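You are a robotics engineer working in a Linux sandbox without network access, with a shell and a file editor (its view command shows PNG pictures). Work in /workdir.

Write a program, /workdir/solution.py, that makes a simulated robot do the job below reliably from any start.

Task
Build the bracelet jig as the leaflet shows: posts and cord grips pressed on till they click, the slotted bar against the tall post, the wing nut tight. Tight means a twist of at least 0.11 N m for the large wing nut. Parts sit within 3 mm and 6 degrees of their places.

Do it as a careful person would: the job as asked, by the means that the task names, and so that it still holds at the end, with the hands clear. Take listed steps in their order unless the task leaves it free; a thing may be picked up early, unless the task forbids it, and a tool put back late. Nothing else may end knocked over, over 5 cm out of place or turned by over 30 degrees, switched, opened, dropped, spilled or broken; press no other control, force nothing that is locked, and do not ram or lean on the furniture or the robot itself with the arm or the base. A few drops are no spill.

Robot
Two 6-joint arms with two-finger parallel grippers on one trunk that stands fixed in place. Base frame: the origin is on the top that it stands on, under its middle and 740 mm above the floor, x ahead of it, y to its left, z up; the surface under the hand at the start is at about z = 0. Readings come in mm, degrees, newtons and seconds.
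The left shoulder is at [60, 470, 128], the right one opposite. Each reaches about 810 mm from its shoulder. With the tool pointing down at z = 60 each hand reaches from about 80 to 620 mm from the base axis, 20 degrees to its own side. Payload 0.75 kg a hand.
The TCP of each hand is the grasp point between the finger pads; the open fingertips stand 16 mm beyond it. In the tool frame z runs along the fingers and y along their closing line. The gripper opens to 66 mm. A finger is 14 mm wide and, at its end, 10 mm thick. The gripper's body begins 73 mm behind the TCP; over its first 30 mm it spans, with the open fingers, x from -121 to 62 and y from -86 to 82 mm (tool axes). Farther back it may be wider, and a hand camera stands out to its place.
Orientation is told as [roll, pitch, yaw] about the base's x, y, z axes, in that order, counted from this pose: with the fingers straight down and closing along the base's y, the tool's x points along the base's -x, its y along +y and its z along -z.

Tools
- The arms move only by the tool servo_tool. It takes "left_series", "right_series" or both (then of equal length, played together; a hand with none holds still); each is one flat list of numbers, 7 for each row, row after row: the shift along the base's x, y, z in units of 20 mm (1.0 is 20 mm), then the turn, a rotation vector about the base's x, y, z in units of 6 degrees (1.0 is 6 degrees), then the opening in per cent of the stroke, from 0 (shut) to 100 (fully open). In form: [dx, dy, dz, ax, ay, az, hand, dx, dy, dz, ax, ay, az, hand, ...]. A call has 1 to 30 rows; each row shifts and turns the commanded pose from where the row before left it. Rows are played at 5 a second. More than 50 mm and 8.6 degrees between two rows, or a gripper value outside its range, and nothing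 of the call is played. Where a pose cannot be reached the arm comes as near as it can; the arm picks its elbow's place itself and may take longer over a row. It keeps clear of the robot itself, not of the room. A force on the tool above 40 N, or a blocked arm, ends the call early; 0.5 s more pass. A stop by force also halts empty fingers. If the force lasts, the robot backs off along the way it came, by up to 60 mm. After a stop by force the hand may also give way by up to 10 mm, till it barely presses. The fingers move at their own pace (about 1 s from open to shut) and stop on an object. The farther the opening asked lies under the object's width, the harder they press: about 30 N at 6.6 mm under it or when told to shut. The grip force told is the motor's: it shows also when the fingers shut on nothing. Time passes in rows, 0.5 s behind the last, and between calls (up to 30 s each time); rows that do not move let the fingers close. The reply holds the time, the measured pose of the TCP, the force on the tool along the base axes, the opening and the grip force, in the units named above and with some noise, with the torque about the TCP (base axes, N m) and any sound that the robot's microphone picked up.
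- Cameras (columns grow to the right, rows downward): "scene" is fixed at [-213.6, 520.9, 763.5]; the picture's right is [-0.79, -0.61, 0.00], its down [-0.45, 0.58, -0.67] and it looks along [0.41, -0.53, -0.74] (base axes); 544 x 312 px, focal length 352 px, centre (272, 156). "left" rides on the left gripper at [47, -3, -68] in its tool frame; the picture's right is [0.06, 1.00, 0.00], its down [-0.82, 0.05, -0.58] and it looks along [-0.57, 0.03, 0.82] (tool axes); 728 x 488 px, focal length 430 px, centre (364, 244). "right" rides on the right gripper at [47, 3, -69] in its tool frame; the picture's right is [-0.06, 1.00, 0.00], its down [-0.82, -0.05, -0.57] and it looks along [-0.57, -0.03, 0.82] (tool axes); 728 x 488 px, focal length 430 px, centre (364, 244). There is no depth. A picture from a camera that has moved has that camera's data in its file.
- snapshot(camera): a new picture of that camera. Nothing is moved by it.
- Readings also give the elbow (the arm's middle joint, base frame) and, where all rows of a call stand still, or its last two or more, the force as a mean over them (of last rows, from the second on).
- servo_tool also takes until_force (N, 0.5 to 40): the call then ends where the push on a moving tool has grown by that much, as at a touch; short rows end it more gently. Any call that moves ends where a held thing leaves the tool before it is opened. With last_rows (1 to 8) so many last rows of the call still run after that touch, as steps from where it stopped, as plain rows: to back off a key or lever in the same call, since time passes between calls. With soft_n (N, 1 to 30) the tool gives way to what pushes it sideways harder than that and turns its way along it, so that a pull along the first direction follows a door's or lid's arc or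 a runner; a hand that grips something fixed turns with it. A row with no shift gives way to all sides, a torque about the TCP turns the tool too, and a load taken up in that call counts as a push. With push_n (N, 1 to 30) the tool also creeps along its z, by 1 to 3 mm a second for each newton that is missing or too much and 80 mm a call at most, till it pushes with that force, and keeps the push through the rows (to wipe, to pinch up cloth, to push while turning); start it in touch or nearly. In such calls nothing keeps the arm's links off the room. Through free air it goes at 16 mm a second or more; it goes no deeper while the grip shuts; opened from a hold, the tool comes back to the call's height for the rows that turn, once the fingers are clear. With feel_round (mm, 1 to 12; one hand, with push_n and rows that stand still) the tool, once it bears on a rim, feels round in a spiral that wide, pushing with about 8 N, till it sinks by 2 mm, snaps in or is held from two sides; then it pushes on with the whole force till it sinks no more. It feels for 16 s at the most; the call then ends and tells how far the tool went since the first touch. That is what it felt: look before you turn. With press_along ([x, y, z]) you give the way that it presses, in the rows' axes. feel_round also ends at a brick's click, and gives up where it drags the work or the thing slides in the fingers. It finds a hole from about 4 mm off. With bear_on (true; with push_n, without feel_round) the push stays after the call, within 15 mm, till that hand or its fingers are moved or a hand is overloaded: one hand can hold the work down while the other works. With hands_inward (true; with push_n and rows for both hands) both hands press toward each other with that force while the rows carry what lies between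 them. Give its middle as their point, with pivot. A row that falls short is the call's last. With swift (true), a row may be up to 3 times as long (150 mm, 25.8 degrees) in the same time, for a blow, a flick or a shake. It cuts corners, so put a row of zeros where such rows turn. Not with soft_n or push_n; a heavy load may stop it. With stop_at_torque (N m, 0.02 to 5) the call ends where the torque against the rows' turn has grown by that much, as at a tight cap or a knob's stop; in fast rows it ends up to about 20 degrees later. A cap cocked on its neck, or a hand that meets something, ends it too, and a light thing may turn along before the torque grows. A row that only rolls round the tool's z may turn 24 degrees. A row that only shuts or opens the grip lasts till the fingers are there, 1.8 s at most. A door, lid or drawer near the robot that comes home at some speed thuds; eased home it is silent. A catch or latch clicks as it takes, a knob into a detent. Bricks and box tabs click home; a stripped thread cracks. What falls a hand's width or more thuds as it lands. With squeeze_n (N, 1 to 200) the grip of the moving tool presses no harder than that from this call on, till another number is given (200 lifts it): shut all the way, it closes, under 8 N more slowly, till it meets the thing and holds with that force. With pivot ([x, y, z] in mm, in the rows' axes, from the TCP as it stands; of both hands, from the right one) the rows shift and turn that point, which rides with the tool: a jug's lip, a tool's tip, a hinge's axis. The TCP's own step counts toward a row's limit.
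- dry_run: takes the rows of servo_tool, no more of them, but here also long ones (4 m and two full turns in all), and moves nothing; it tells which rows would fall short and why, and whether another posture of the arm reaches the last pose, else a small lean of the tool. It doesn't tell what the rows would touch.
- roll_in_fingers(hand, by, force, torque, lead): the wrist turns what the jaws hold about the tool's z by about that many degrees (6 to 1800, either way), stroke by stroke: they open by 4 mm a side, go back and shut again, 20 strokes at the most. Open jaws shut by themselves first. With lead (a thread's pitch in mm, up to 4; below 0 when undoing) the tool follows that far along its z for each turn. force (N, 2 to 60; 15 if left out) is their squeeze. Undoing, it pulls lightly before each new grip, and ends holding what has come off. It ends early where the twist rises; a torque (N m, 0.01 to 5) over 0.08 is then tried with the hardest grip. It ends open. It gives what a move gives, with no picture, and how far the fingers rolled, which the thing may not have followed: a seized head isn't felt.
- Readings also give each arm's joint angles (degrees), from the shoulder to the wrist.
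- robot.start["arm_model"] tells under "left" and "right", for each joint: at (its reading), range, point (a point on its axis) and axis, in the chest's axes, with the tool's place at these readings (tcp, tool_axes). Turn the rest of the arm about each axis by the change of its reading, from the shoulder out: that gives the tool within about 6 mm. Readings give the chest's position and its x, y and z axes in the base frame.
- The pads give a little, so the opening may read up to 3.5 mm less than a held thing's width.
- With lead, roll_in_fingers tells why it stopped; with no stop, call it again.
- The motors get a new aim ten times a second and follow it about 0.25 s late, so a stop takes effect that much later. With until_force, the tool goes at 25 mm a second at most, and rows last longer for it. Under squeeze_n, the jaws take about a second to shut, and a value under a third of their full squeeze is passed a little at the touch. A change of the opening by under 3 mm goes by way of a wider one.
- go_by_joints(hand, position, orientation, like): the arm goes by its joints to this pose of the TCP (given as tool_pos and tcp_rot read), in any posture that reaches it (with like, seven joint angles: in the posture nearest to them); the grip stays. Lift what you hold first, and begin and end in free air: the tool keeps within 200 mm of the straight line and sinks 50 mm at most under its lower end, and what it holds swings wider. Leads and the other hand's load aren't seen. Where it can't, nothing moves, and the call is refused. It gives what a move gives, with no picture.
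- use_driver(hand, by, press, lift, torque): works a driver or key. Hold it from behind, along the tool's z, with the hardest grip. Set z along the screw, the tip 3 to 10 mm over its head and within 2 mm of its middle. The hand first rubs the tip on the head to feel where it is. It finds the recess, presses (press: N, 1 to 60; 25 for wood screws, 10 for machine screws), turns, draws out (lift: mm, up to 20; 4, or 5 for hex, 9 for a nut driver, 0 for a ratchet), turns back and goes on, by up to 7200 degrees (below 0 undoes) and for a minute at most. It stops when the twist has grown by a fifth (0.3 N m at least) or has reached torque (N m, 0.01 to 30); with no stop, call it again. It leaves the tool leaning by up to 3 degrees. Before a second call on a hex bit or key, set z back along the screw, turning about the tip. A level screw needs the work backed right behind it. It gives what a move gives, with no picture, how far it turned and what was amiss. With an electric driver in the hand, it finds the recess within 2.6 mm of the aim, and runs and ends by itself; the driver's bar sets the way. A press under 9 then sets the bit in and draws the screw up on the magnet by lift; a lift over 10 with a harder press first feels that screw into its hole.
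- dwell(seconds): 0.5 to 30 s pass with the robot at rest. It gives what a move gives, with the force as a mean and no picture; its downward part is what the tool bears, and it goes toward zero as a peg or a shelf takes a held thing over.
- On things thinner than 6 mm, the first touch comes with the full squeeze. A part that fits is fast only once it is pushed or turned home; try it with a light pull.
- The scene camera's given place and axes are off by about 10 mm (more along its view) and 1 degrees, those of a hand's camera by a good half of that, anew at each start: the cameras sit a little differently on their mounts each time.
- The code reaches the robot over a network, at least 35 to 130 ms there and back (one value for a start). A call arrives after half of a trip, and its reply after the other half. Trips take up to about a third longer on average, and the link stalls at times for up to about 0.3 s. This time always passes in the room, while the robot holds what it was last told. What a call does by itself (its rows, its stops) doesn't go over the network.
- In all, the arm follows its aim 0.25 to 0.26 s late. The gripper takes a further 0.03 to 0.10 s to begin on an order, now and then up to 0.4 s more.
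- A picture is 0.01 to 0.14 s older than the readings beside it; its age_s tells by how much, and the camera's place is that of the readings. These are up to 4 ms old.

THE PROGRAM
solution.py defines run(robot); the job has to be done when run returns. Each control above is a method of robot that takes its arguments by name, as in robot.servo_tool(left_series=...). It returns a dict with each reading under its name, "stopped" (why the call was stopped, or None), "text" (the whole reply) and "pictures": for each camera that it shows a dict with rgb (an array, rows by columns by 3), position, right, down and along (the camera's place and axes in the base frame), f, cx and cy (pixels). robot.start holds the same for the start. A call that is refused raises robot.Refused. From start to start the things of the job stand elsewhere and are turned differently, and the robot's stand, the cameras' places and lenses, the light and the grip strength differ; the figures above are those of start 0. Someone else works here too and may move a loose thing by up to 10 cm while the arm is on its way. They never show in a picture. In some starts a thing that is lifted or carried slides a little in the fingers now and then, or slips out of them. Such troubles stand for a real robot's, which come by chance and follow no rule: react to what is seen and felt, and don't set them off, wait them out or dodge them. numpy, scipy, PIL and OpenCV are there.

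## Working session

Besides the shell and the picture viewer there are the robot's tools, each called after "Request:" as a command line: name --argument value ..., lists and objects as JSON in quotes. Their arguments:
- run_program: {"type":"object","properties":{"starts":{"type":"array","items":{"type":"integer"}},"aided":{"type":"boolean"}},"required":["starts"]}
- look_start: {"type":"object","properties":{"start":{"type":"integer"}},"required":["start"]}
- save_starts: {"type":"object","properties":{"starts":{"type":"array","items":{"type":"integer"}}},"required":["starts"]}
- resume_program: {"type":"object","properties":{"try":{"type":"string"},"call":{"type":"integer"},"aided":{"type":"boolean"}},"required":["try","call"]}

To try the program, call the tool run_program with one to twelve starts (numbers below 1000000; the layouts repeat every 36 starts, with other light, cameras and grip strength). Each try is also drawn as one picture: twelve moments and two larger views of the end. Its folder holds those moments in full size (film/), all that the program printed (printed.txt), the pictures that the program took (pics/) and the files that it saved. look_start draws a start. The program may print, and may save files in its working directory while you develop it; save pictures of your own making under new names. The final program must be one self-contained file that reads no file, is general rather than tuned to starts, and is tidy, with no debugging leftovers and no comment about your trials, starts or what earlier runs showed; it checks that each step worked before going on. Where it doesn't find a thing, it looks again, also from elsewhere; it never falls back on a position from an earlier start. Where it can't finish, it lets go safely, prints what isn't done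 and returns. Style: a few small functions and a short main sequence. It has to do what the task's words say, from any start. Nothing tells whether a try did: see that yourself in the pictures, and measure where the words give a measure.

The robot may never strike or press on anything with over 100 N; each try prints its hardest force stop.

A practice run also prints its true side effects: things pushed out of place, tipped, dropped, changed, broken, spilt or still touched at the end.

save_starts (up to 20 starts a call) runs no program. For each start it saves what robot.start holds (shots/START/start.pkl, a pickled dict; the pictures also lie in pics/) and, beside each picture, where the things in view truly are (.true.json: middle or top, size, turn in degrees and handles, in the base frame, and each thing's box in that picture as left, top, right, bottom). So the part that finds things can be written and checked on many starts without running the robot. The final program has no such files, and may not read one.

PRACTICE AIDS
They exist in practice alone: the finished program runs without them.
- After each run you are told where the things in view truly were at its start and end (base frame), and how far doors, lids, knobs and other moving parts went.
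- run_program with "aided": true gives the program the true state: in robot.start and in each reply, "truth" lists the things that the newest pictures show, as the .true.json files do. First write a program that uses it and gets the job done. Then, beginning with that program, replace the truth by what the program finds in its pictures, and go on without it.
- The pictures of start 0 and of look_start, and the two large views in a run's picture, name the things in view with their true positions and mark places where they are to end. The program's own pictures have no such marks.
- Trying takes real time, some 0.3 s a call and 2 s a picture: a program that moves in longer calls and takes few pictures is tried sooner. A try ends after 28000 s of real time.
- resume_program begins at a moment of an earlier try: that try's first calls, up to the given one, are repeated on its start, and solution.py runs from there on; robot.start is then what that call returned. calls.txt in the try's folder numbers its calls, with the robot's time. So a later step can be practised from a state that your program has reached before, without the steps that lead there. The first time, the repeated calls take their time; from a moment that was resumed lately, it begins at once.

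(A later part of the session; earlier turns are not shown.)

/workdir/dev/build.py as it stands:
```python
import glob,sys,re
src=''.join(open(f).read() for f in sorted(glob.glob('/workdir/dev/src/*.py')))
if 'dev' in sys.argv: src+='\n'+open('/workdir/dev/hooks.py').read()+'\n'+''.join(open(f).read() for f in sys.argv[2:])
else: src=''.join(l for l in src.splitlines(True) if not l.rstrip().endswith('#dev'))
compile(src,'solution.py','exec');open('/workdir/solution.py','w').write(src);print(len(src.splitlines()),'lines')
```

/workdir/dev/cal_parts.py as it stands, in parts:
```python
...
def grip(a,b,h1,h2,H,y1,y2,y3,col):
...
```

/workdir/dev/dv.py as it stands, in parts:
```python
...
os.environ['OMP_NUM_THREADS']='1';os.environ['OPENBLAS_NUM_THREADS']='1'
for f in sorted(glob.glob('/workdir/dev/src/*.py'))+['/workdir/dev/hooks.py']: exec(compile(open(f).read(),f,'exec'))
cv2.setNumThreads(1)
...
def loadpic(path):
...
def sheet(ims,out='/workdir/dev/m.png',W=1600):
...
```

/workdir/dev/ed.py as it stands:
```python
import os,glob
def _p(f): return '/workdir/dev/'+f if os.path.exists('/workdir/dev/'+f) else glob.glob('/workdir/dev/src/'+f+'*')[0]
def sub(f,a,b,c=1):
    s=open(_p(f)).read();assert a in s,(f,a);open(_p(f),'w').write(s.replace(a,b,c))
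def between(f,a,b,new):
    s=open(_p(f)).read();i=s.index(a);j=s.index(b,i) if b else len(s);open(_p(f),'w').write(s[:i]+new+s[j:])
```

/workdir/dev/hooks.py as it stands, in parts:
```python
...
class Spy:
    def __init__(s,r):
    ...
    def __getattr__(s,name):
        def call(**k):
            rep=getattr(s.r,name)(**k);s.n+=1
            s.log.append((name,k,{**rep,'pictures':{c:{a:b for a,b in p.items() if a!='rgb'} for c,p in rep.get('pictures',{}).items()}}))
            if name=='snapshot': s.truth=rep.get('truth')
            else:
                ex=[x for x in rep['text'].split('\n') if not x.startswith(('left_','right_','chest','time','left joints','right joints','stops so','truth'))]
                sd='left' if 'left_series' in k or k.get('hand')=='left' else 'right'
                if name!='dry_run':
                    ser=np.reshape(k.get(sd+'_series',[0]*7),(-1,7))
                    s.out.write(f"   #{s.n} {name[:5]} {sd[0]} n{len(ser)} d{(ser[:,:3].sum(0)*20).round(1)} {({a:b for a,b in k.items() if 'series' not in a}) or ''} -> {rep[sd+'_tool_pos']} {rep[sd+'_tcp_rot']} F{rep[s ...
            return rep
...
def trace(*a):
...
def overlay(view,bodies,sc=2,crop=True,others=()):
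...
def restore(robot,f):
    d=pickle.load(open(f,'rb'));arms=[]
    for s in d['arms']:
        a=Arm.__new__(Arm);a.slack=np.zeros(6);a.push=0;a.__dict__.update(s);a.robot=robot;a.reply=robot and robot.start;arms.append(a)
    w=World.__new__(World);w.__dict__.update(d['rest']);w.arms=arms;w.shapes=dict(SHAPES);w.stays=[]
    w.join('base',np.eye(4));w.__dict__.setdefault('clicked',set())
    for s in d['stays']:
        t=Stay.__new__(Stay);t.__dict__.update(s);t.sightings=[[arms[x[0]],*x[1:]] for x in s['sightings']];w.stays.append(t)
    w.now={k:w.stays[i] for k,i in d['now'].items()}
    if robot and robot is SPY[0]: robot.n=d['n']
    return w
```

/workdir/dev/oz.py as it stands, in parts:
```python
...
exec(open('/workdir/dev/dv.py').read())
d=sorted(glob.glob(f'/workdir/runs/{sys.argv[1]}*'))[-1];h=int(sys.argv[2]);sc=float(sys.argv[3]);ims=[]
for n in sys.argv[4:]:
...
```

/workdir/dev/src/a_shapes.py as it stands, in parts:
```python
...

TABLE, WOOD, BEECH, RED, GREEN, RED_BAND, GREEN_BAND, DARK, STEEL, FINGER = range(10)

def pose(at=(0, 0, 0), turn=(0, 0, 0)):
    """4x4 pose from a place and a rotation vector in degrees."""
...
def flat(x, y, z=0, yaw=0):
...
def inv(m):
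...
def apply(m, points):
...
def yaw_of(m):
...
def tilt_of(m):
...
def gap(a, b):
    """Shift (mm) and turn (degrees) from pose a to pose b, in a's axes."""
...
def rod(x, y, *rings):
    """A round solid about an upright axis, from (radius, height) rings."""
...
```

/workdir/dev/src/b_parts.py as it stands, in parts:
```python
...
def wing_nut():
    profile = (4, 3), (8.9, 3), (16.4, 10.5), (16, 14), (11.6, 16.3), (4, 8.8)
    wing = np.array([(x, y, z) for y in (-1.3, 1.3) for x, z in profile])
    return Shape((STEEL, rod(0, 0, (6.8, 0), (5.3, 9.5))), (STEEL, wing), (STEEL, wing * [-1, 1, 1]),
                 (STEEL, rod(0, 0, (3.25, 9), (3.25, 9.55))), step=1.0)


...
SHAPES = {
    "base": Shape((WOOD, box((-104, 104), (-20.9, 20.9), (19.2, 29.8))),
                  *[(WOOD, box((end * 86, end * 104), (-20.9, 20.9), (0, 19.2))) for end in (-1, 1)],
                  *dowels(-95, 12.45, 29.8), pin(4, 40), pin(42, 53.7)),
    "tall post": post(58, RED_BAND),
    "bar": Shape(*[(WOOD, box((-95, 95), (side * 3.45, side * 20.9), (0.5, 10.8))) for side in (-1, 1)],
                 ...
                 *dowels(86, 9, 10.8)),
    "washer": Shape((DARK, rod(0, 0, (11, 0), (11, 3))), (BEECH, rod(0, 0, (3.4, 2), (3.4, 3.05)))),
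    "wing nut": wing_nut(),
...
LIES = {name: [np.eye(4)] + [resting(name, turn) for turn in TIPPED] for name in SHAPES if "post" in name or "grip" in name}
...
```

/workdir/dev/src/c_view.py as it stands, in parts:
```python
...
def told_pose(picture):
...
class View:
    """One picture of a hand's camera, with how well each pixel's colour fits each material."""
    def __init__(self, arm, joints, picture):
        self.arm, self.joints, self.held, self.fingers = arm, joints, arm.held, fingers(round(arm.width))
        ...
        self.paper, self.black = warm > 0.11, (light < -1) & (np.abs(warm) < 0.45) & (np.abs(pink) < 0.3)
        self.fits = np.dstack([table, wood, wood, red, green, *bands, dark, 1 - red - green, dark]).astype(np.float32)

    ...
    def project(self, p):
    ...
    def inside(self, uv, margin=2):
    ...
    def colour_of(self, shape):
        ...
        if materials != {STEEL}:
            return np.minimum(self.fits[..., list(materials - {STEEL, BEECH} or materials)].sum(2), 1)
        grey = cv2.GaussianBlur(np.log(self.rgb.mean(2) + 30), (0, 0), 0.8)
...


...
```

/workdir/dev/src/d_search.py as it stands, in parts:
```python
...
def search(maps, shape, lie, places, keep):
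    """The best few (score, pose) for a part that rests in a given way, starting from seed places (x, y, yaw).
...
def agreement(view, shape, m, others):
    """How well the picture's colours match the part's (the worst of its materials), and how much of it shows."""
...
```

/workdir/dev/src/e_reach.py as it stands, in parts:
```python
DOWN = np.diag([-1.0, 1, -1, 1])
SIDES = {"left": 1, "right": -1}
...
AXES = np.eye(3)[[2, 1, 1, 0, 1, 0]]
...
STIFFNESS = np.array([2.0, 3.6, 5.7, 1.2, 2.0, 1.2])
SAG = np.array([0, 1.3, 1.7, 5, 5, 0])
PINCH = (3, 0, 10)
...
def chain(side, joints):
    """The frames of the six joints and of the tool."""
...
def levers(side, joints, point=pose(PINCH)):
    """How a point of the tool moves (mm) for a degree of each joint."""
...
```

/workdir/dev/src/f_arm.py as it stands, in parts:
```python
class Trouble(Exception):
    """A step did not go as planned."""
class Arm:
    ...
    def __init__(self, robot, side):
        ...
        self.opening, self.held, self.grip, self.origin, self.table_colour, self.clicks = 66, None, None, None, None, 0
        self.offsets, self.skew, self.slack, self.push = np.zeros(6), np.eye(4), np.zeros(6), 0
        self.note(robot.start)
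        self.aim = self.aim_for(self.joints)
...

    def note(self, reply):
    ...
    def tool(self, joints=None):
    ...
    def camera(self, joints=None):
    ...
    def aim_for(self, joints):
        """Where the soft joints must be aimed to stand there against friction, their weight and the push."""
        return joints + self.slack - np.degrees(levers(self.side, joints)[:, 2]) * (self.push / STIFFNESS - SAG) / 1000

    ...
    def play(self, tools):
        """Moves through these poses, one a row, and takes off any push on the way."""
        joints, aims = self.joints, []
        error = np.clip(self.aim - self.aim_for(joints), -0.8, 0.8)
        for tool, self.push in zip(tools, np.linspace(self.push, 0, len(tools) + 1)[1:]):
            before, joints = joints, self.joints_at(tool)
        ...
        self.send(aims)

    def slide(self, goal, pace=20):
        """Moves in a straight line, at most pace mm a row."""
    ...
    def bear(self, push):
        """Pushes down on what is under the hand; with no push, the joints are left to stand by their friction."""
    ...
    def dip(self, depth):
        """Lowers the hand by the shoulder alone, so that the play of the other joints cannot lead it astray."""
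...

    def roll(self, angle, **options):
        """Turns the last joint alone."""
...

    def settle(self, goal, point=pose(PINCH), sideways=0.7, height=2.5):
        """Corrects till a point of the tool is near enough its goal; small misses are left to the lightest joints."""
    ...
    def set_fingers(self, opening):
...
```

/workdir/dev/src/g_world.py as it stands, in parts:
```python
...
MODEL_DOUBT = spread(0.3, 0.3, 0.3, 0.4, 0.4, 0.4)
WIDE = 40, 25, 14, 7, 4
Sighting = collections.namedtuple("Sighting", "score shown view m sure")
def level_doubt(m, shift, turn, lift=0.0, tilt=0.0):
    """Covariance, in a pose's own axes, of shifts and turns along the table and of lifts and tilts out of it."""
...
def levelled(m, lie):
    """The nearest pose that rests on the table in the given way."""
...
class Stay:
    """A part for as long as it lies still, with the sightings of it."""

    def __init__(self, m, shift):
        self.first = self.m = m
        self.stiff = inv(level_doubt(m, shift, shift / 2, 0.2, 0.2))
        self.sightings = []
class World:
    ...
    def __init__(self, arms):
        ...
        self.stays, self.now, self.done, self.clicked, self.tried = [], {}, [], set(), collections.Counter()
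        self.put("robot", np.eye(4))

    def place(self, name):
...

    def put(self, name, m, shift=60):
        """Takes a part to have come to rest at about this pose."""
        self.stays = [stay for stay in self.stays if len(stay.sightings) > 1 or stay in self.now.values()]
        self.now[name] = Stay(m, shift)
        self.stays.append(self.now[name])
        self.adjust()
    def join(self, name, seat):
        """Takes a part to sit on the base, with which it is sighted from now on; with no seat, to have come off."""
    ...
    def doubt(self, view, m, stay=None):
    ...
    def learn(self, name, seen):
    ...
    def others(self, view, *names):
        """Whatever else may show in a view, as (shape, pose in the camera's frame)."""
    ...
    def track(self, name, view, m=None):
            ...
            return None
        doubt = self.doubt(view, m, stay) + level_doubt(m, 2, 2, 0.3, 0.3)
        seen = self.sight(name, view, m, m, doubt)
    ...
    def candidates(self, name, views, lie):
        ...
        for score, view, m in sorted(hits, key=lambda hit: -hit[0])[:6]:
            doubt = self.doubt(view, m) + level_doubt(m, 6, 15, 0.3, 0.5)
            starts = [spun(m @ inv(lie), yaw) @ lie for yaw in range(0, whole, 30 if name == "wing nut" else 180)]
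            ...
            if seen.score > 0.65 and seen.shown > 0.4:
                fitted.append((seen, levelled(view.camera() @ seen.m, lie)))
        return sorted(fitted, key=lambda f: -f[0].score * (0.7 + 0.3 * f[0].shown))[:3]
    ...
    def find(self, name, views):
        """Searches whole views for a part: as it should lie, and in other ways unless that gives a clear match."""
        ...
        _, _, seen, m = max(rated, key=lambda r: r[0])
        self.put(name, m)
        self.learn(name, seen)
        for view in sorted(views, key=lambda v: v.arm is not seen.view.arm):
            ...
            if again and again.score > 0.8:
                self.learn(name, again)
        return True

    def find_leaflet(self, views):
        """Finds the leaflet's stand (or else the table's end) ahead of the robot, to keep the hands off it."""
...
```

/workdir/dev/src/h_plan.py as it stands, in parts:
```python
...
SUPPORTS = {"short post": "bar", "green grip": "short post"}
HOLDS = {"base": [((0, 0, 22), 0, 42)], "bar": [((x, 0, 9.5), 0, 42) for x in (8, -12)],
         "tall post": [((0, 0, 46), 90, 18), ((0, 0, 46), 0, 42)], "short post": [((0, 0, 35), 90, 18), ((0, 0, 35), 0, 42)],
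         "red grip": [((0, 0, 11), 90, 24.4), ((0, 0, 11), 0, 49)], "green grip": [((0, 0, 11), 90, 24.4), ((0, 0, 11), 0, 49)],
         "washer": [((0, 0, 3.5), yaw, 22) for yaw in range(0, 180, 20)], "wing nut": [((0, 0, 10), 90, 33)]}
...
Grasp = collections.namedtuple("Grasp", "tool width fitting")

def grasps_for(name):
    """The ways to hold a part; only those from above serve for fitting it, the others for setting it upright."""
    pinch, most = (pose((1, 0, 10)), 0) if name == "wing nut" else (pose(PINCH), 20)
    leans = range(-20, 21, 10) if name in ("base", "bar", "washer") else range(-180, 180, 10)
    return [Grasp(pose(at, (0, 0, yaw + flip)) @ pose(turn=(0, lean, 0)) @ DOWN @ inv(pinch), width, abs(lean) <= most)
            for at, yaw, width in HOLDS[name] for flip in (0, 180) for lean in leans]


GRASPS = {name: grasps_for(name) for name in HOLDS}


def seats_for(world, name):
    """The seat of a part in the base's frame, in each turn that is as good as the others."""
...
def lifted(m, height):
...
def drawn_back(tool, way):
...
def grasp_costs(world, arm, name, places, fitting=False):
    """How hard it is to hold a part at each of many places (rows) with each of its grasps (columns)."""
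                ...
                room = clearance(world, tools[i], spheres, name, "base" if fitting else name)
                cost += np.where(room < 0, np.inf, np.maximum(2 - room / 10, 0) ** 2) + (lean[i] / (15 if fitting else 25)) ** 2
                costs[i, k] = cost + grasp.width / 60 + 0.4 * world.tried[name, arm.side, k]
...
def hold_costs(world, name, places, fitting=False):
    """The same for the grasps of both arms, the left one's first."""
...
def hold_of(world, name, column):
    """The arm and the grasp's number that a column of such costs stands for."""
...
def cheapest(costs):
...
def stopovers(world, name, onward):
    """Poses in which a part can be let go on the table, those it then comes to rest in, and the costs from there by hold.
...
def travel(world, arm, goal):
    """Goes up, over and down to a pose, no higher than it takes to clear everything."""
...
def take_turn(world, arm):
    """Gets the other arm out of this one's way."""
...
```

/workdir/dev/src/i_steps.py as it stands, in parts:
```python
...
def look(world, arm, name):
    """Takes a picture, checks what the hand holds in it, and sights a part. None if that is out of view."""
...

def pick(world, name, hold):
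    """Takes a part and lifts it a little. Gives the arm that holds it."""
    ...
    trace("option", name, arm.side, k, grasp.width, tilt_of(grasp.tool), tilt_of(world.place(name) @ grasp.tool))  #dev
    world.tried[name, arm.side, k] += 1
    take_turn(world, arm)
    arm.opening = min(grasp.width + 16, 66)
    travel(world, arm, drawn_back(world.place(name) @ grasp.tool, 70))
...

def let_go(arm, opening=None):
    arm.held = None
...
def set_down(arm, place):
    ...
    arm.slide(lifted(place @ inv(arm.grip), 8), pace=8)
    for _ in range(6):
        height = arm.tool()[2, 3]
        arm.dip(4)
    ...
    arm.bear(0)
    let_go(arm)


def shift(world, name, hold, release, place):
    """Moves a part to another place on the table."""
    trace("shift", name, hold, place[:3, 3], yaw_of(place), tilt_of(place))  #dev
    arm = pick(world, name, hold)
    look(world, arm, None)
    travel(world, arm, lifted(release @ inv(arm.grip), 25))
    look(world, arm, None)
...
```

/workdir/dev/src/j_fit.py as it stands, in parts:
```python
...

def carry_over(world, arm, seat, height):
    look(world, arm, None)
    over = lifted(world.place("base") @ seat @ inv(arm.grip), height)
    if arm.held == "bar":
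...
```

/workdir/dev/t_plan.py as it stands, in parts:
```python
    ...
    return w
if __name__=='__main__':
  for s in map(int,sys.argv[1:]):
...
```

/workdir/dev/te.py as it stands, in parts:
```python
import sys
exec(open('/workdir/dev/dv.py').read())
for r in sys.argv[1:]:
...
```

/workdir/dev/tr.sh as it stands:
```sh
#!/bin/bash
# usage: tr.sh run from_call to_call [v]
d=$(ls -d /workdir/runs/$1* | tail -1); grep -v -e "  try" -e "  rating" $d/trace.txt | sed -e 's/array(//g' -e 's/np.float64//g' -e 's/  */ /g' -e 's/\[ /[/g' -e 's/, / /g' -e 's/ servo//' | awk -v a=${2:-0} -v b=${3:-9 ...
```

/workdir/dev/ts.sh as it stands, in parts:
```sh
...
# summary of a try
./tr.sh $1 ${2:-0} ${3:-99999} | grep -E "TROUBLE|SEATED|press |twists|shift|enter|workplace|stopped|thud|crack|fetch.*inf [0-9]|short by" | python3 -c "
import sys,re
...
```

View /workdir/runs/048_start11/film.png

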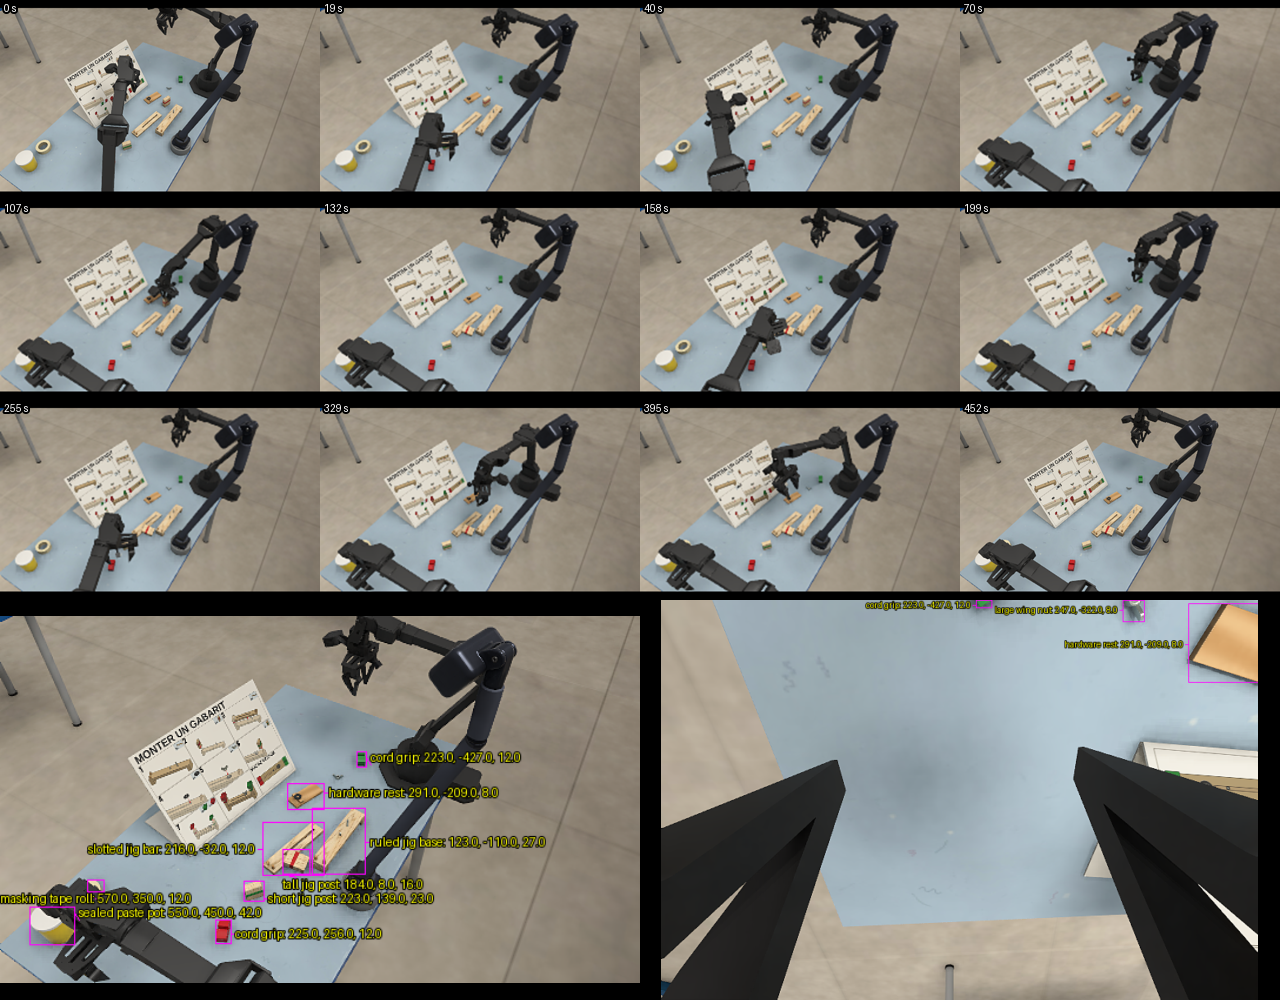

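```bash
cd /workdir/runs; for d in 0[234]*; do [ -f $d/trace.txt ] && python3 - $d <<'EOF'
import sys,re
d=sys.argv[1];L=open(d+'/trace.txt').read().split('\n');n=0;out=[]
for l in L:
    if '] grip ' in l: n+=1
    m=re.match(r'\[(\d+)\] held ([a-z ]+) (\[[^\]]*\]|[\d.]+) .*\[([^\]]*)\]$',l)
    if m:
        v=[float(x) for x in m[4].split()]
        if len(v)==6 and (max(map(abs,v[:3]))>3 or max(map(abs,v[3:]))>7): out.append(f'{m[1]} {m[2]} {m[3]} {[round(x) for x in v]}')
    if 'left the tool' in l and l.startswith('   #'): out.append('OUT '+re.sub(r' F\[.*stopped','',l.strip())[:95])
if out: print(d,n,'|'.join(out)[:600])
EOF
done; grep -c '] grip ' 0[234]*/trace.txt | awk -F: '{s+=$2} END {print s}'
```

```text
023_start10 3 74 bar 0.91 [-8, 0, 1, 0, -11, 0]|77 bar 0.92 [-3, 0, 1, 0, -11, 0]
025_start10 1 41 tall post 0.87 [0, 0, -3, 1, 0, 0]|50 tall post 0.86 [0, -2, 5, -3, 0, 0]
026_start10 1 40 tall post 0.86 [0, 0, -3, 1, 0, 0]
028_start10 1 OUT #109 servo r n21 d[-24.8  69.8  11.1]  -> [301.2, -73.3, 89.2] [1.7, -0.1, 59.7] in row 4 (righ
029_start10 1 OUT #111 servo r n30 d[ -5.1 112.9  37.6]  -> [307.9, -119.5, 79.5] [1.7, 0.9, -4.1] in row 22 (rig
030_start10 3 144 wing nut 0.82 [0, 0, -2, 0, -8, 0]|179 wing nut 0.77 [0, 0, -1, 0, -8, -1]
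035_start10 1 174 wing nut 0.81 [0, -2, 1, -9, 0, 1]|176 wing nut 0.74 [0, -2, 0, -12, -1, 1]
041_start10 5 OUT #94 servo l n26 d[136.6 -82.6  45.6]  -> [132.6, 125.8, 138.5] [-1.4, -8.3, -90.7] in row 7 (le
041_start2 9 490 green grip 0.62 [0, 0, 2, 0, 8, 0]
044_start29 4 165 base [0.24 0.64 0.77] [-10, 1, 11, 2, 0, 0]
045_start11 6 OUT #60 servo r n6 d[-1.1  0.8 35.7]  -> [210.5, -48.2, 46.2] [-4.8, 22.2, -108.6] in row 6 (right |187 wing nut [0.56 0.88 0.87] [0, 0, 3, 0, 0, 0]
045_start29 9 OUT #293 servo r n6 d[ 1.8  4.3 40.1]  -> [207.3, -58.0, 26.6] [-3.0, 33.5, 38.3] in row 4 (right h|600 wing nut [0.82 0.82 0.82] [0, -1, 0, -7, 0, 0]
048_start11 1 38 tall post [0.38 0.9  0.91] [0, 0, -11, 0, 0, 0]|OUT #39 servo r n25 d[-69.8 184.2  50.7]  -> [133.0, -26.5, 128.5] [2.0, 5.5, 0.8] in row 20 (right
96
```

```bash
cd /workdir/dev; cat > t_crop.py <<'EOF'
import sys
exec(open('/workdir/dev/dv.py').read())
d=sorted(glob.glob(f'/workdir/runs/{sys.argv[1]}*'))[-1];P=np.array([float(x) for x in sys.argv[2].split(',')]);a,b=int(sys.argv[3]),int(sys.argv[4]);ims=[]
for f in sorted(glob.glob(d+'/pics/*.png'))[a:b]:
    p=loadpic(f);q=apply(inv(told_pose(p)),P);uv=(q[:2]/q[2]*p['f']+[p['cx'],p['cy']]).astype(int);h=int(p['f']*float(sys.argv[5])/q[2])
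    if q[2]>0 and 20<uv[0]<708 and 20<uv[1]<468 and 'scene' not in f:
        im=cv2.getRectSubPix(p['rgb'],(2*h,2*h),tuple(map(float,uv)));im=cv2.resize(im,(300,300),interpolation=cv2.INTER_CUBIC);cv2.putText(im,os.path.basename(f)[:5],(3,14),0,.5,(255,0,255));ims.append(im)
sheet(ims,W=1210)
EOF
ls ../runs/048_start11/pics | head -5; python3 t_crop.py 048 184,8,16 16 27 70
```

```text
000_left.json
000_left.png
000_right.json
000_right.png
000_scene.json
```

View /workdir/dev/m.png

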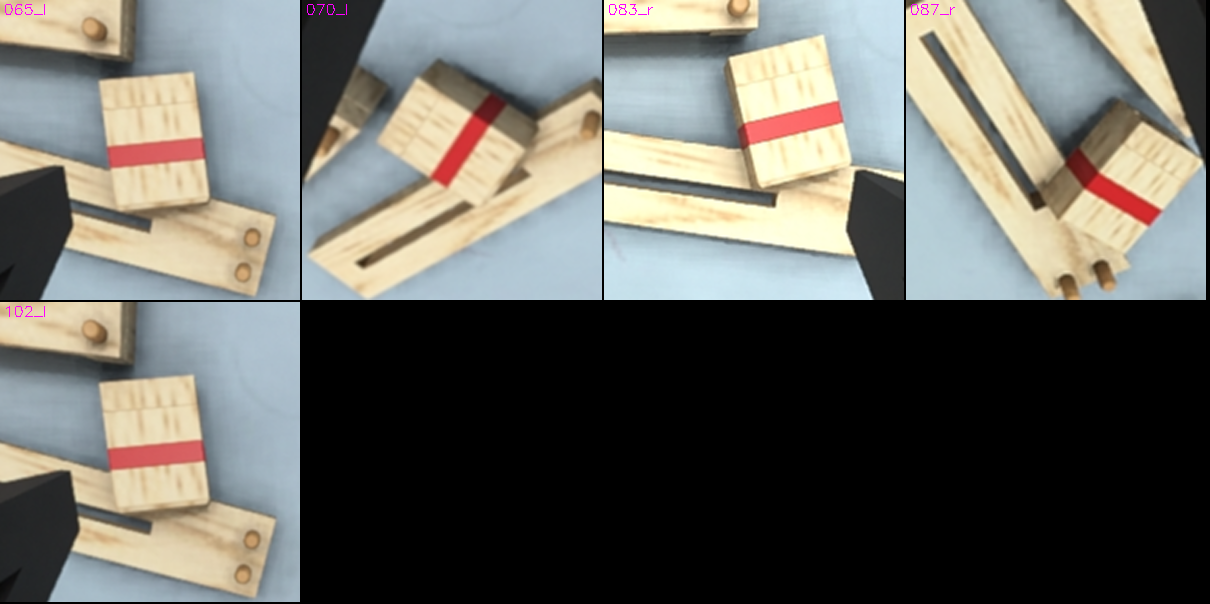

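```bash
cd /workdir/dev; cat > t_log.py <<'EOF'
import sys
exec(open('/workdir/dev/dv.py').read())
for r in sys.argv[1:]:
    L=pickle.load(open(sorted(glob.glob(f'/workdir/runs/{r}*'))[-1]+'/log.pkl','rb'))
    for side in SIDES:
        seg=[[]]
        for e in L:
            if e['side']!=side: continue
            if e['stop']: seg.append([])
            *fr,tool=chain(side,e['joints'])
            tq=np.array([(f[:3,:3]@a)@(np.cross((tool-f)[:3,3]/1000,e['F'])+e['T']) for f,a in zip(fr,AXES)])
            sag=np.degrees(levers(side,e['joints'])[:,2])*SAG/1000
            seg[-1].append((e['aim']-e['joints']-sag,tq,e['slack']))
        for s in seg:
            if len(s)>4:
                d,t,sl=np.array(s).transpose(1,0,2);res=d+t/STIFFNESS
                print(r,side,len(s),'K',np.array([-1/np.polyfit(t[:,j],d[:,j],1)[0] for j in range(6)]),'res',np.median(res,0),res.std(0),'first',res[0],'band',np.quantile(np.abs(t/STIFFNESS),.7,0))
EOF
python3 t_log.py 048
```

```text
048 left 29 K [-3.03 -2.88  7.83  4.52 47.86  0.22] res [-0.2   0.05  0.29  0.25 -0.51 -0.47] [0.42 0.42 0.31 0.4  0.68 0.46] first [-0.01 -0.43 -0.48 -0.   -0.68  0.01] band [0.12 0.12 0.38 0.13 0.75 0.03]
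048 right 13 K [-11.47   2.96   6.33   5.79  -4.82   0.3 ] res [-0.16  0.05  0.02 -0.06 -0.16 -0.04] [0.25 0.42 0.23 0.17 0.64 0.29] first [-0.08  0.05  0.2  -0.16  0.04  0.01] band [0.12 0.26 0.32 0.13 0.52 0.02]
048 right 27 K [  5.21  15.24 -16.42   0.62   3.16   0.1 ] res [ 0.17  0.06  1.42 -0.15 -1.59  0.19] [0.54 0.43 0.99 0.52 0.86 0.52] first [-0.08 -0.01 -0.61  0.12 -1.19  0.01] band [0.14 0.11 0.42 0.15 0.77 0.02]
```

```bash
cd /workdir/dev; python3 - <<'EOF'
from ed import *
# bias
sub('f_',"        self.offsets, self.skew, self.slack, self.push = np.zeros(6), np.eye(4), np.zeros(6), 0\n",
 "        self.offsets, self.skew, self.slack, self.bias, self.push = np.zeros(6), np.eye(4), np.zeros(6), np.zeros(6), 0\n")
sub('f_',"        return joints + self.slack - np.degrees(levers(self.side, joints)[:, 2]) * (self.push / STIFFNESS - SAG) / 1000",
"""        give = np.degrees(levers(self.side, joints)[:, 2]) * (SAG - self.push / STIFFNESS) / 1000
        return joints + give + self.slack + self.bias""")
sub('f_',"        joints, aims = self.joints, []\n","        joints, aims = self.joints, []\n        self.bias = self.bias + np.clip(self.aim - self.aim_for(joints), -0.8, 0.8) / 4\n")
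sub('f_',"    def roll(",'''    def land(self):
        """Lowers the hand till it bears lightly on something."""
        for _ in range(6):
            height = self.tool()[2, 3]
            self.dip(4)
            if height - self.tool()[2, 3] < 1.2:
                break
        self.bear(0)

    def roll(''')
between('i_',"    for _ in range(6):\n        height = arm.tool()[2, 3]","    let_go(arm)\n\n\ndef shift","    arm.land()\n")
# grasps
between('h_',"HOLDS = {","HUB =",'''HOLDS = {"base": [((0, 0, 20), 0, 42)], "bar": [((x, 0, 8.5), 0, 42) for x in (8, -12)],
         "washer": [((0, 0, 3.5), yaw, 22) for yaw in range(0, 180, 20)], "wing nut": [((0, 0, 10.5), 90, 33)]}
HOLDS |= {name: [((0, 0, z), 90, 18), ((0, 0, z), 0, 42)] for name, z in (("tall post", 37), ("short post", 26))}
HOLDS |= {name: [((0, 0, 10), 90, 24.4), ((0, 0, 10), 0, 49)] for name in ("red grip", "green grip")}
SPARE_HOLDS = {"bar": [((x, 0, 7), 0, 42) for x in (-40, 36)], "base": [((x, 0, 20), 0, 42) for x in (-25, 25)],
               "tall post": [((0, 0, z), 0, 42) for z in (10, 24, 48)], "short post": [((0, 0, z), 0, 42) for z in (10, 37)]}
''')
between('h_',"def grasps_for","GRASPS = {",'''def grasps_for(name):
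    """The ways to hold a part; only some from above serve for fitting it, the others for moving it or setting it upright."""
    pinch, most = (pose((1, 0, 10)), 0) if name == "wing nut" else (pose(PINCH), 20)
    leans = range(-20, 21, 10) if name in ("base", "bar", "washer") else range(-180, 180, 10)
    return [Grasp(pose(at, (0, 0, yaw + flip)) @ pose(turn=(0, lean, 0)) @ DOWN @ inv(pinch), width,
                  abs(lean) <= most and (at, yaw, width) in HOLDS[name])
            for at, yaw, width in HOLDS[name] + SPARE_HOLDS.get(name, []) for flip in (0, 180) for lean in leans]


''')
sub('h_',"cost += np.where(room < 0, np.inf, np.maximum(2 - room / 10, 0) ** 2) +","cost += np.where(room < -3, np.inf, np.maximum(2 - room / 10, 0) ** 2 - 3 * np.minimum(room, 0))\n                cost +=")
# pick
between('i_',"def pick","def let_go",'''def off_table(tool):
    """The pose, moved along the pads if need be so that their lowest corner stays over the table, and how low that was."""
    tips = apply(tool, [(-7, 0, 16), (8.8, 0, 16)])
    way = apply(tool, PINCH) - np.average(tips, 0, np.exp(tips[:, 2].min() - tips[:, 2]))
    return pose(way / way[2] * max(-tips[:, 2].min(), 0)) @ tool, tips[:, 2].min()


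def pick(world, name, hold):
    """Takes a part and lifts it a little. Gives the arm that holds it."""
    arm, k = hold_of(world, name, hold)
    grasp = GRASPS[name][k]
    trace("option", name, arm.side, k, grasp.width, tilt_of(grasp.tool), tilt_of(world.place(name) @ grasp.tool))  #dev
    world.tried[name, arm.side, k] += 1
    take_turn(world, arm)
    arm.opening = min(grasp.width + 16, 66)
    travel(world, arm, drawn_back(world.place(name) @ grasp.tool, 70))
    for way, sideways, slack in (25, 2, 5), (0, 1, 1.3):
        if not look(world, arm, name) or np.isinf(grasp_costs(world, arm, name, world.place(name)[None])[0, k]):
            raise Trouble(f"the {name} cannot be taken as planned")
        goal, lowest = off_table(drawn_back(world.place(name) @ grasp.tool, way))
        arm.settle(goal, sideways=sideways, height=slack)
    if lowest < 0:
        arm.land()
    arm.set_fingers(0)
    trace("grip", arm.width, gap(goal, arm.tool()))  #dev
    if not -4 < arm.width - grasp.width < 1.5:
        raise Trouble(f"the fingers did not close on the {name} as they should")
    arm.held, arm.origin, arm.clicks = name, world.now.pop(name).m, 0
    arm.grip = inv(arm.tool()) @ arm.origin
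    arm.grip[1, 3] = inv(grasp.tool)[1, 3]
    pinched = apply(inv(arm.grip), PINCH)
    arm.slide(lifted(arm.tool(), 25))
    look(world, arm, None)
    if np.linalg.norm(apply(arm.grip, pinched) - PINCH) > 7:
        raise Trouble(f"the {name} slid in the fingers")
    return arm


''')
sub('i_',"    arm = pick(world, name, hold)\n    look(world, arm, None)\n","    arm = pick(world, name, hold)\n")
sub('j_',"def carry_over(world, arm, seat, height):\n    look(world, arm, None)\n","def carry_over(world, arm, seat, height):\n")
# loose poses
sub('g_','''    def __init__(self, m, shift):
        self.first = self.m = m
        self.stiff = inv(level_doubt(m, shift, shift / 2, 0.2, 0.2))''','''    def __init__(self, m, shift, leaning):
        self.first = self.m = m
        self.stiff = inv(level_doubt(m, shift, shift / 2, *(LEANING if leaning else (0.2, 0.2))))''')
sub('g_',"WIDE = 40","LEANING = 10, 15\nWIDE = 40")
sub('g_','''    def put(self, name, m, shift=60):
        """Takes a part to have come to rest at about this pose."""
''','''    def put(self, name, m, shift=60, leaning=False):
        """Takes a part to have come to rest at about this pose: flat on the table if it is nearly so."""
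        level = min((levelled(m, lie) for lie in LIES.get(name, [np.eye(4)])), key=lambda f: np.abs(gap(f, m)).max())
        leaning = leaning or np.abs(gap(level, m)).max() > 4
''')
sub('g_',"Stay(m, shift)\n","Stay(m if leaning else level, shift, leaning)\n")
sub('g_',"doubt = self.doubt(view, m) + level_doubt(m, 6, 15, 0.3, 0.5)","doubt = self.doubt(view, m) + level_doubt(m, 6, 15, *(LEANING if name in self.handled else (0.3, 0.5)))")
sub('g_',"fitted.append((seen, levelled(view.camera() @ seen.m, lie)))","m = view.camera() @ seen.m\n                fitted.append((seen, m if name in self.handled else levelled(m, lie)))")
sub('g_',"doubt = self.doubt(view, m, stay) + level_doubt(m, 2, 2, 0.3, 0.3)","doubt = self.doubt(view, m, stay) + level_doubt(m, 2, 2, *((3, 4) if name in self.handled and not stay else (0.3, 0.3)))")
sub('g_',"        self.put(name, m)\n        self.learn","        self.put(name, m, leaning=name in self.handled)\n        self.learn")
sub('g_',"                self.learn(name, again)\n","                self.learn(name, again)\n        if name in self.handled:\n            self.put(name, self.place(name), 6)\n")
sub('g_',"        self.put(\"robot\"","        self.handled = set()\n        self.put(\"robot\"")
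sub('i_',"    world.tried[name, arm.side, k] += 1\n","    world.tried[name, arm.side, k] += 1\n    world.handled.add(name)\n")
sub('hooks.py',"a.push=0;","a.push=0;a.bias=np.zeros(6);")
sub('hooks.py',"w.__dict__.setdefault('clicked',set())","w.__dict__.setdefault('clicked',set());w.__dict__.setdefault('handled',{k[0] for k in w.tried})")
sub('b_','''(4, 3), (8.9, 3), (16.4''','''(4, 1.3), (7.3, 1.3), (16.4''')
EOF
cat > t_ref.py <<'EOF'
# re-find a part offline: t_ref.py RUN ck name
import sys
exec(open('/workdir/dev/dv.py').read())
def views_before(d,w,n,count=10):
    calls=[l.split() for l in open(d+'/calls.txt')];snaps=[int(c[0]) for c in calls if c[-1]=='snapshot'];files=sorted(glob.glob(d+'/pics/*.png'))[3:]
    out=[]
    for c,f in [(c,f) for c,f in zip(snaps,files) if c<=n][-count:]:
        p=loadpic(f);a=w.arms['right' in f];L=[l for l in open(d+'/trace.txt') if l.startswith('   #') and int(l.split()[0][1:])<c and l.split()[2]==a.side[0]][-1]
        v=[float(x) for x in re.findall(r'-?\d+\.\d+',L.split('->')[1])]
        a.note({a.side+'_grip_width':float(re.search(r' w([\d.]+)',L)[1]),a.side+'_tool_pos':v[:3],a.side+'_tcp_rot':v[3:6]});out.append(View(a,a.joints,p))
    return out
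if __name__=='__main__':
    d=sorted(glob.glob(f'/workdir/runs/{sys.argv[1]}*'))[-1];n=int(sys.argv[2]);name=sys.argv[3];w=restore(None,d+f'/ck{n:03d}.pkl' if os.path.exists(d+f'/ck{n:03d}.pkl') else d+f'/lk{n:03d}.pkl')
    V=views_before(d,w,int(sys.argv[4]) if len(sys.argv)>4 else n);_t=trace
    trace=lambda *a: a[0]!='  try' and _t(*a)
    t=time.time();print(w.find(name,V),time.time()-t);m=w.place(name);print(apply(m,SHAPES[name].point).mean(0),tilt_of(m),yaw_of(m))
    sheet([cv2.resize(overlay(v,[(SHAPES[name],inv(v.camera())@m)],3),(260,260)) for v in V if v.inside(v.project(apply(inv(v.camera())@m,SHAPES[name].point))).all()],W=1320)
    t=time.time();here=hold_costs(w,name,m[None]);final=hold_costs(w,name,w.place('base')@seats_for(w,name),True);r,s,c=stopovers(w,name,final.min(0));print(here.min(),(here+final).min(),(here+c).min(),time.time()-t)
    i,h=cheapest(here+c);g=GRASPS[name][hold_of(w,name,h)[1]];print(h,g.width,g.tool[:3,3],180-tilt_of(m@g.tool),s[i][:3,3],tilt_of(s[i]),180-tilt_of(r[i]@g.tool))
EOF
python3 t_ref.py 048 71 'tall post'
```

```text
  rating tall post [155.02  -3.33  11.25] 77.62 [0.97 0.97 0.89 0.97 0.94 0.98]
  rating tall post [156.38   1.61   8.03] 78.32 [0.95 0.97 0.9  0.97 0.97 0.98]
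  rating tall post [153.2   -1.63   9.33] 84.44 [0.94 0.89 0.97 0.96 0.95 0.98]
True 2.936166524887085
[187.33   3.74  17.29] 79.36574570461138 7.106674800603984
1.4994092162551071 inf 12.570924855864586 9.216978073120117
230 42 [-4.13  0.   33.59] 39.44528229458294 [110. 120.   0.] 0.0 40.0
```

View /workdir/dev/m.png

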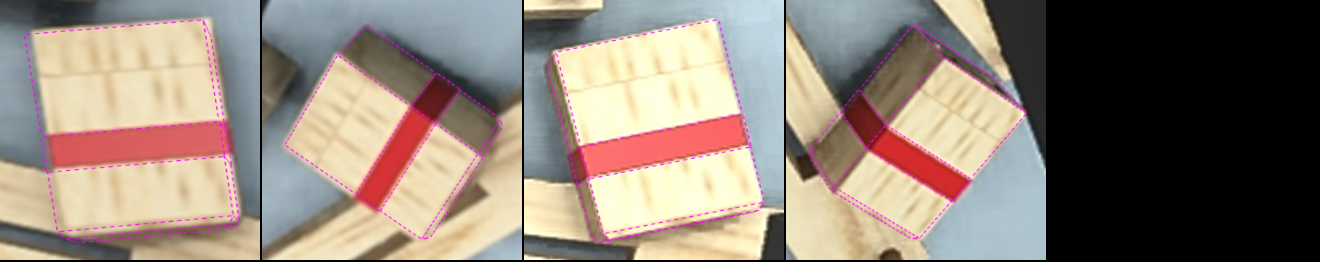

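```bash
cd /workdir/dev; cat > x_few.py <<'EOF'

def attempt(task,world,times):
    last=collections.Counter()
    for _ in range(times+10):
        try: return task(world)
        except Exception as trouble:
            trace("TROUBLE", trouble if isinstance(trouble, Trouble) else __import__("traceback").format_exc());print(str(trouble)[:70])
            last[len(world.done)]+=1
            if last[len(world.done)]>3 or not isinstance(trouble,Trouble): return
EOF
sed -i '/^_attempt=/d;/^def attempt/d' x_drop.py; python3 build.py dev x_few.py x_drop.py
```

```text
1641 lines
```

Request:
run_program --starts '[5]' --aided true

```text
start 5: the program ran to its end; ended at 1424 s after 466 calls; force stops 0; side effects: none; picture: runs/049_start5/film.png
truly, at the start (base frame, mm): ruled jig base middle [209.0, 85.0, 27.0], turned -101.0 degrees; slotted jig bar middle [170.0, -104.0, 12.0], turned 170.0 degrees; tall jig post middle [170.0, -200.0, 29.0], turned 4.0 degrees; large wing nut middle [355.0, -234.0, 8.0], turned 92.0 degrees; short jig post middle [80.0, 41.0, 23.0], turned -65.0 degrees; cord grip middle [23.0, 258.0, 12.0], turned 103.0 degrees; cord grip middle [66.0, -279.0, 12.0], turned -44.0 degrees; jig leaflet middle [480.0, -172.0, 133.0], turned -90.0 degrees; hardware rest middle [263.0, -261.0, 8.0], turned -74.0 degrees; masking tape roll middle [570.0, 350.0, 12.0], turned -90.0 degrees; sealed paste pot middle [550.0, 450.0, 42.0], turned -90.0 degrees
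truly, at the end (base frame, mm): ruled jig base middle [210.0, 86.0, 27.0], turned -101.0 degrees; slotted jig bar middle [208.0, 78.0, 42.0], turned -101.0 degrees; nylon washer middle [256.0, -188.0, 2.0], turned 85.0 degrees; tall jig post middle [228.0, 180.0, 59.0], turned -101.0 degrees; large wing nut middle [355.0, -234.0, 8.0], turned 92.0 degrees; short jig post middle [80.0, 41.0, 23.0], turned -65.0 degrees; cord grip middle [23.0, 258.0, 12.0], turned 103.0 degrees; cord grip middle [66.0, -279.0, 12.0], turned -44.0 degrees; hardware rest middle [263.0, -261.0, 8.0], turned -74.0 degrees; sealed paste pot middle [550.0, 450.0, 42.0], turned -90.0 degrees; jig leaflet middle [480.0, -172.0, 133.0], turned -90.0 degrees
test drop of tall post
test drop of bar
test drop of washer
not found: washer
not found: washer
not found: washer
Not done: washer, wing nut, short post, red grip, green grip
```

```bash
cd /workdir/dev; sed -i 's/"TROUBLE|SEATED/"TROUBLE|DROP|SEATED/' ts.sh; ./ts.sh 049
```

```text
[28]workplace 11.56 13.41 808 | [28]shift tall post 414 [285. 0. 0.] 180.0 0.0 | [39]DROP tall post [189.42 -177.02 78.39] | [41]TROUBLE test drop of tall post | [73]workplace 12.87 15.31 812 | [73]shift tall post 378 [285. 0. 0.] 0.0 0.0 | e8.5 | p14/1 | [122]S:tall 0.92 -0.0,-0.1,-0.0 | [136]DROP bar [168.81 -101.9 144.77] | #137r n5 w54.7 heard: thud | [138]TROUBLE test drop of bar | [169]workplace 7.22 10.99 823 | [194]S:bar 0.97 0.6,0.1,0.1 | [204]DROP washer [263.41 -213.37 58.5 ] | [206]TROUBLE test drop of washer | [293]TROUBLE not found: washer | [377]TROUBLE not found: washer | [461]TROUBLE not found: washer
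```

```bash
cd /workdir/dev; W=200 ./tr.sh 049 128 137 | grep -v truth; grep -E "try washer|rating washer" ../runs/049_start5/trace.txt | awk '$1=="[237]"' | head -20 | cut -c1-120; ls ../runs/049_start5/lk2* | tail -2; python3 t_crop.py 049 256,-188,2 56 68 40
```

```text
[128] look bar ([0.97 0.65]) [-0.68 -0.02 0.09 -0.28 0.17 0.06]))
[133] grip 41.1 [0.25 0.96 -1.41 0.17 0.01 0.04]
[135] held bar [0.93 0.93 0.93] [0.6 -0.01 0.06 -0.73 0.07 -0.15]
[135] look None None
[135] travel right [260.36 53.55 98.74] 18
[136] DROP bar [168.81 -101.9 144.77]
 #137 r n5 d[0. 0. 0.] -> [164.7 -107.6 143.7] [-1.5 -7.2 -11.1] F[1.2 5.3 -2.9] Tz0.01 w54.7 heard: thud
../runs/049_start5/lk203.pkl
```

View /workdir/dev/m.png

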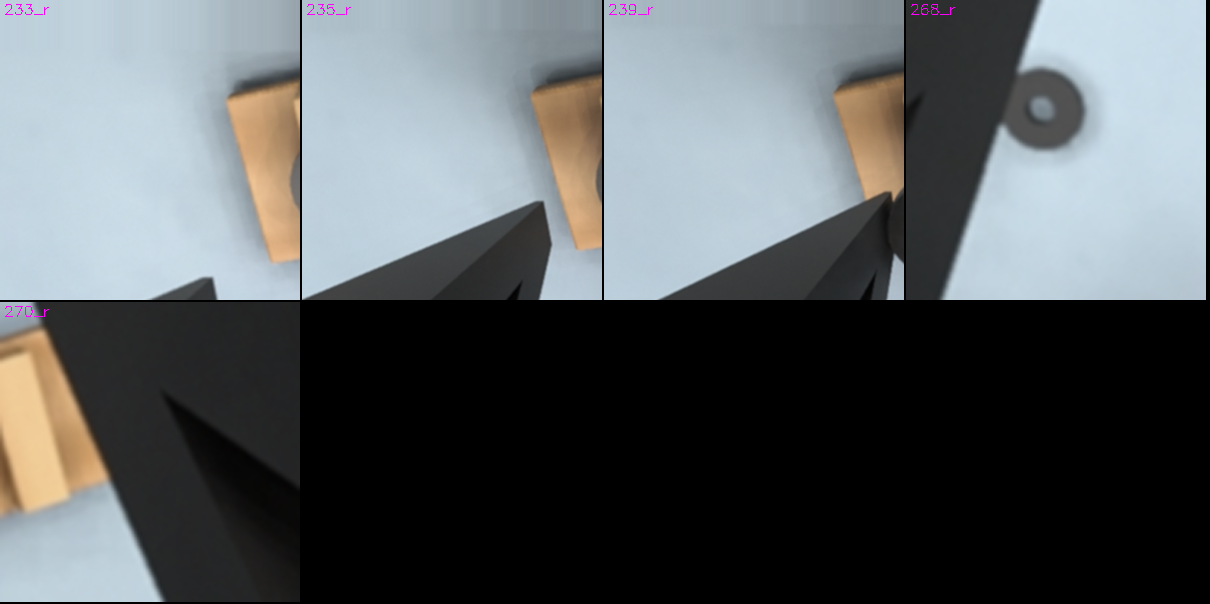

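```bash
cd /workdir/dev; python3 - <<'EOF'
from ed import *
sub('a_',"DARK, STEEL, FINGER = range(10)","DARK, STEEL, FINGER, HOLE = range(11)")
sub('b_',"(BEECH, rod(0, 0, (3.4, 2)","(HOLE, rod(0, 0, (3.4, 2)")
sub('c_',"1 - red - green, dark])","1 - red - green, dark, 1 - dark])")
sub('c_',"materials - {STEEL, BEECH} or","materials - {STEEL, BEECH, HOLE} or")
sub('t_ref.py',"    V=views_before","    for a in w.arms: a.held=None\n    V=views_before")
EOF
python3 t_ref.py 049 203 washer 237
```

```text
  rating washer [ 258.44 -185.39    9.72] 6.26 [0.82 0.   0.86]
  rating washer [ 258.4  -185.48    9.54] 5.56 [0.8  0.   0.88]
  rating washer [ 263.54 -187.88   -3.31] 7.15 [0.9  0.   0.87]
  rating washer [ 263.86 -187.67   -3.82] 6.7 [0.87 0.   0.91]
  rating washer [ 262.84 -191.81   -6.87] 3.53 [0.84 0.   0.88]
  rating washer [ 260.55 -190.35    2.23] 9.11 [0.88 0.   0.88]
  rating washer [ 260.17 -190.64    2.91] 8.07 [0.87 0.   0.88]
  rating washer [ 261.23 -189.68   -1.31] 5.98 [0.83 0.   0.88]
False 2.0405631065368652Traceback (most recent call last):
  File "/workdir/dev/t_ref.py", line 17, in <module>
    t=time.time();print(w.find(name,V),time.time()-t);m=w.place(name);print(apply(m,SHAPES[name].point).mean(0),tilt_of(m),yaw_of(m))
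                                                        ~~~~~~~^^^^^^
  File "/workdir/dev/src/g_world.py", line 42, in place
    return self.now[name].m
           ~~~~~~~~^^^^^^
KeyError: 'washer'
```

```bash
cd /workdir/dev; cat > t_tmp.py <<'EOF'
exec(open('/workdir/dev/t_ref.py').read().split("if __name__")[0])
d='/workdir/runs/049_start5';w=restore(None,d+'/lk203.pkl')
for a in w.arms: a.held=None
V=views_before(d,w,237);m=flat(256+3,-188,0);ims=[]
for v in V:
    c,s=agreement(v,SHAPES['washer'],inv(v.camera())@m,w.others(v,'washer'))
    if s>0: print(c,s);ims.append(overlay(v,[(SHAPES['washer'],inv(v.camera())@m),(v.fingers,v.arm.hand_eye)],1,False)[::2,::2] if 0 else cv2.resize(overlay(v,[(SHAPES['washer'],inv(v.camera())@m),(v.fingers,v.arm.hand_eye)],1,False),None,fx=.7,fy=.7))
sheet(ims)
EOF
python3 t_tmp.py
```

```text
0.0 1.0
0.71812135 0.9740061162079511
0.5975161 0.9985007496251874
```

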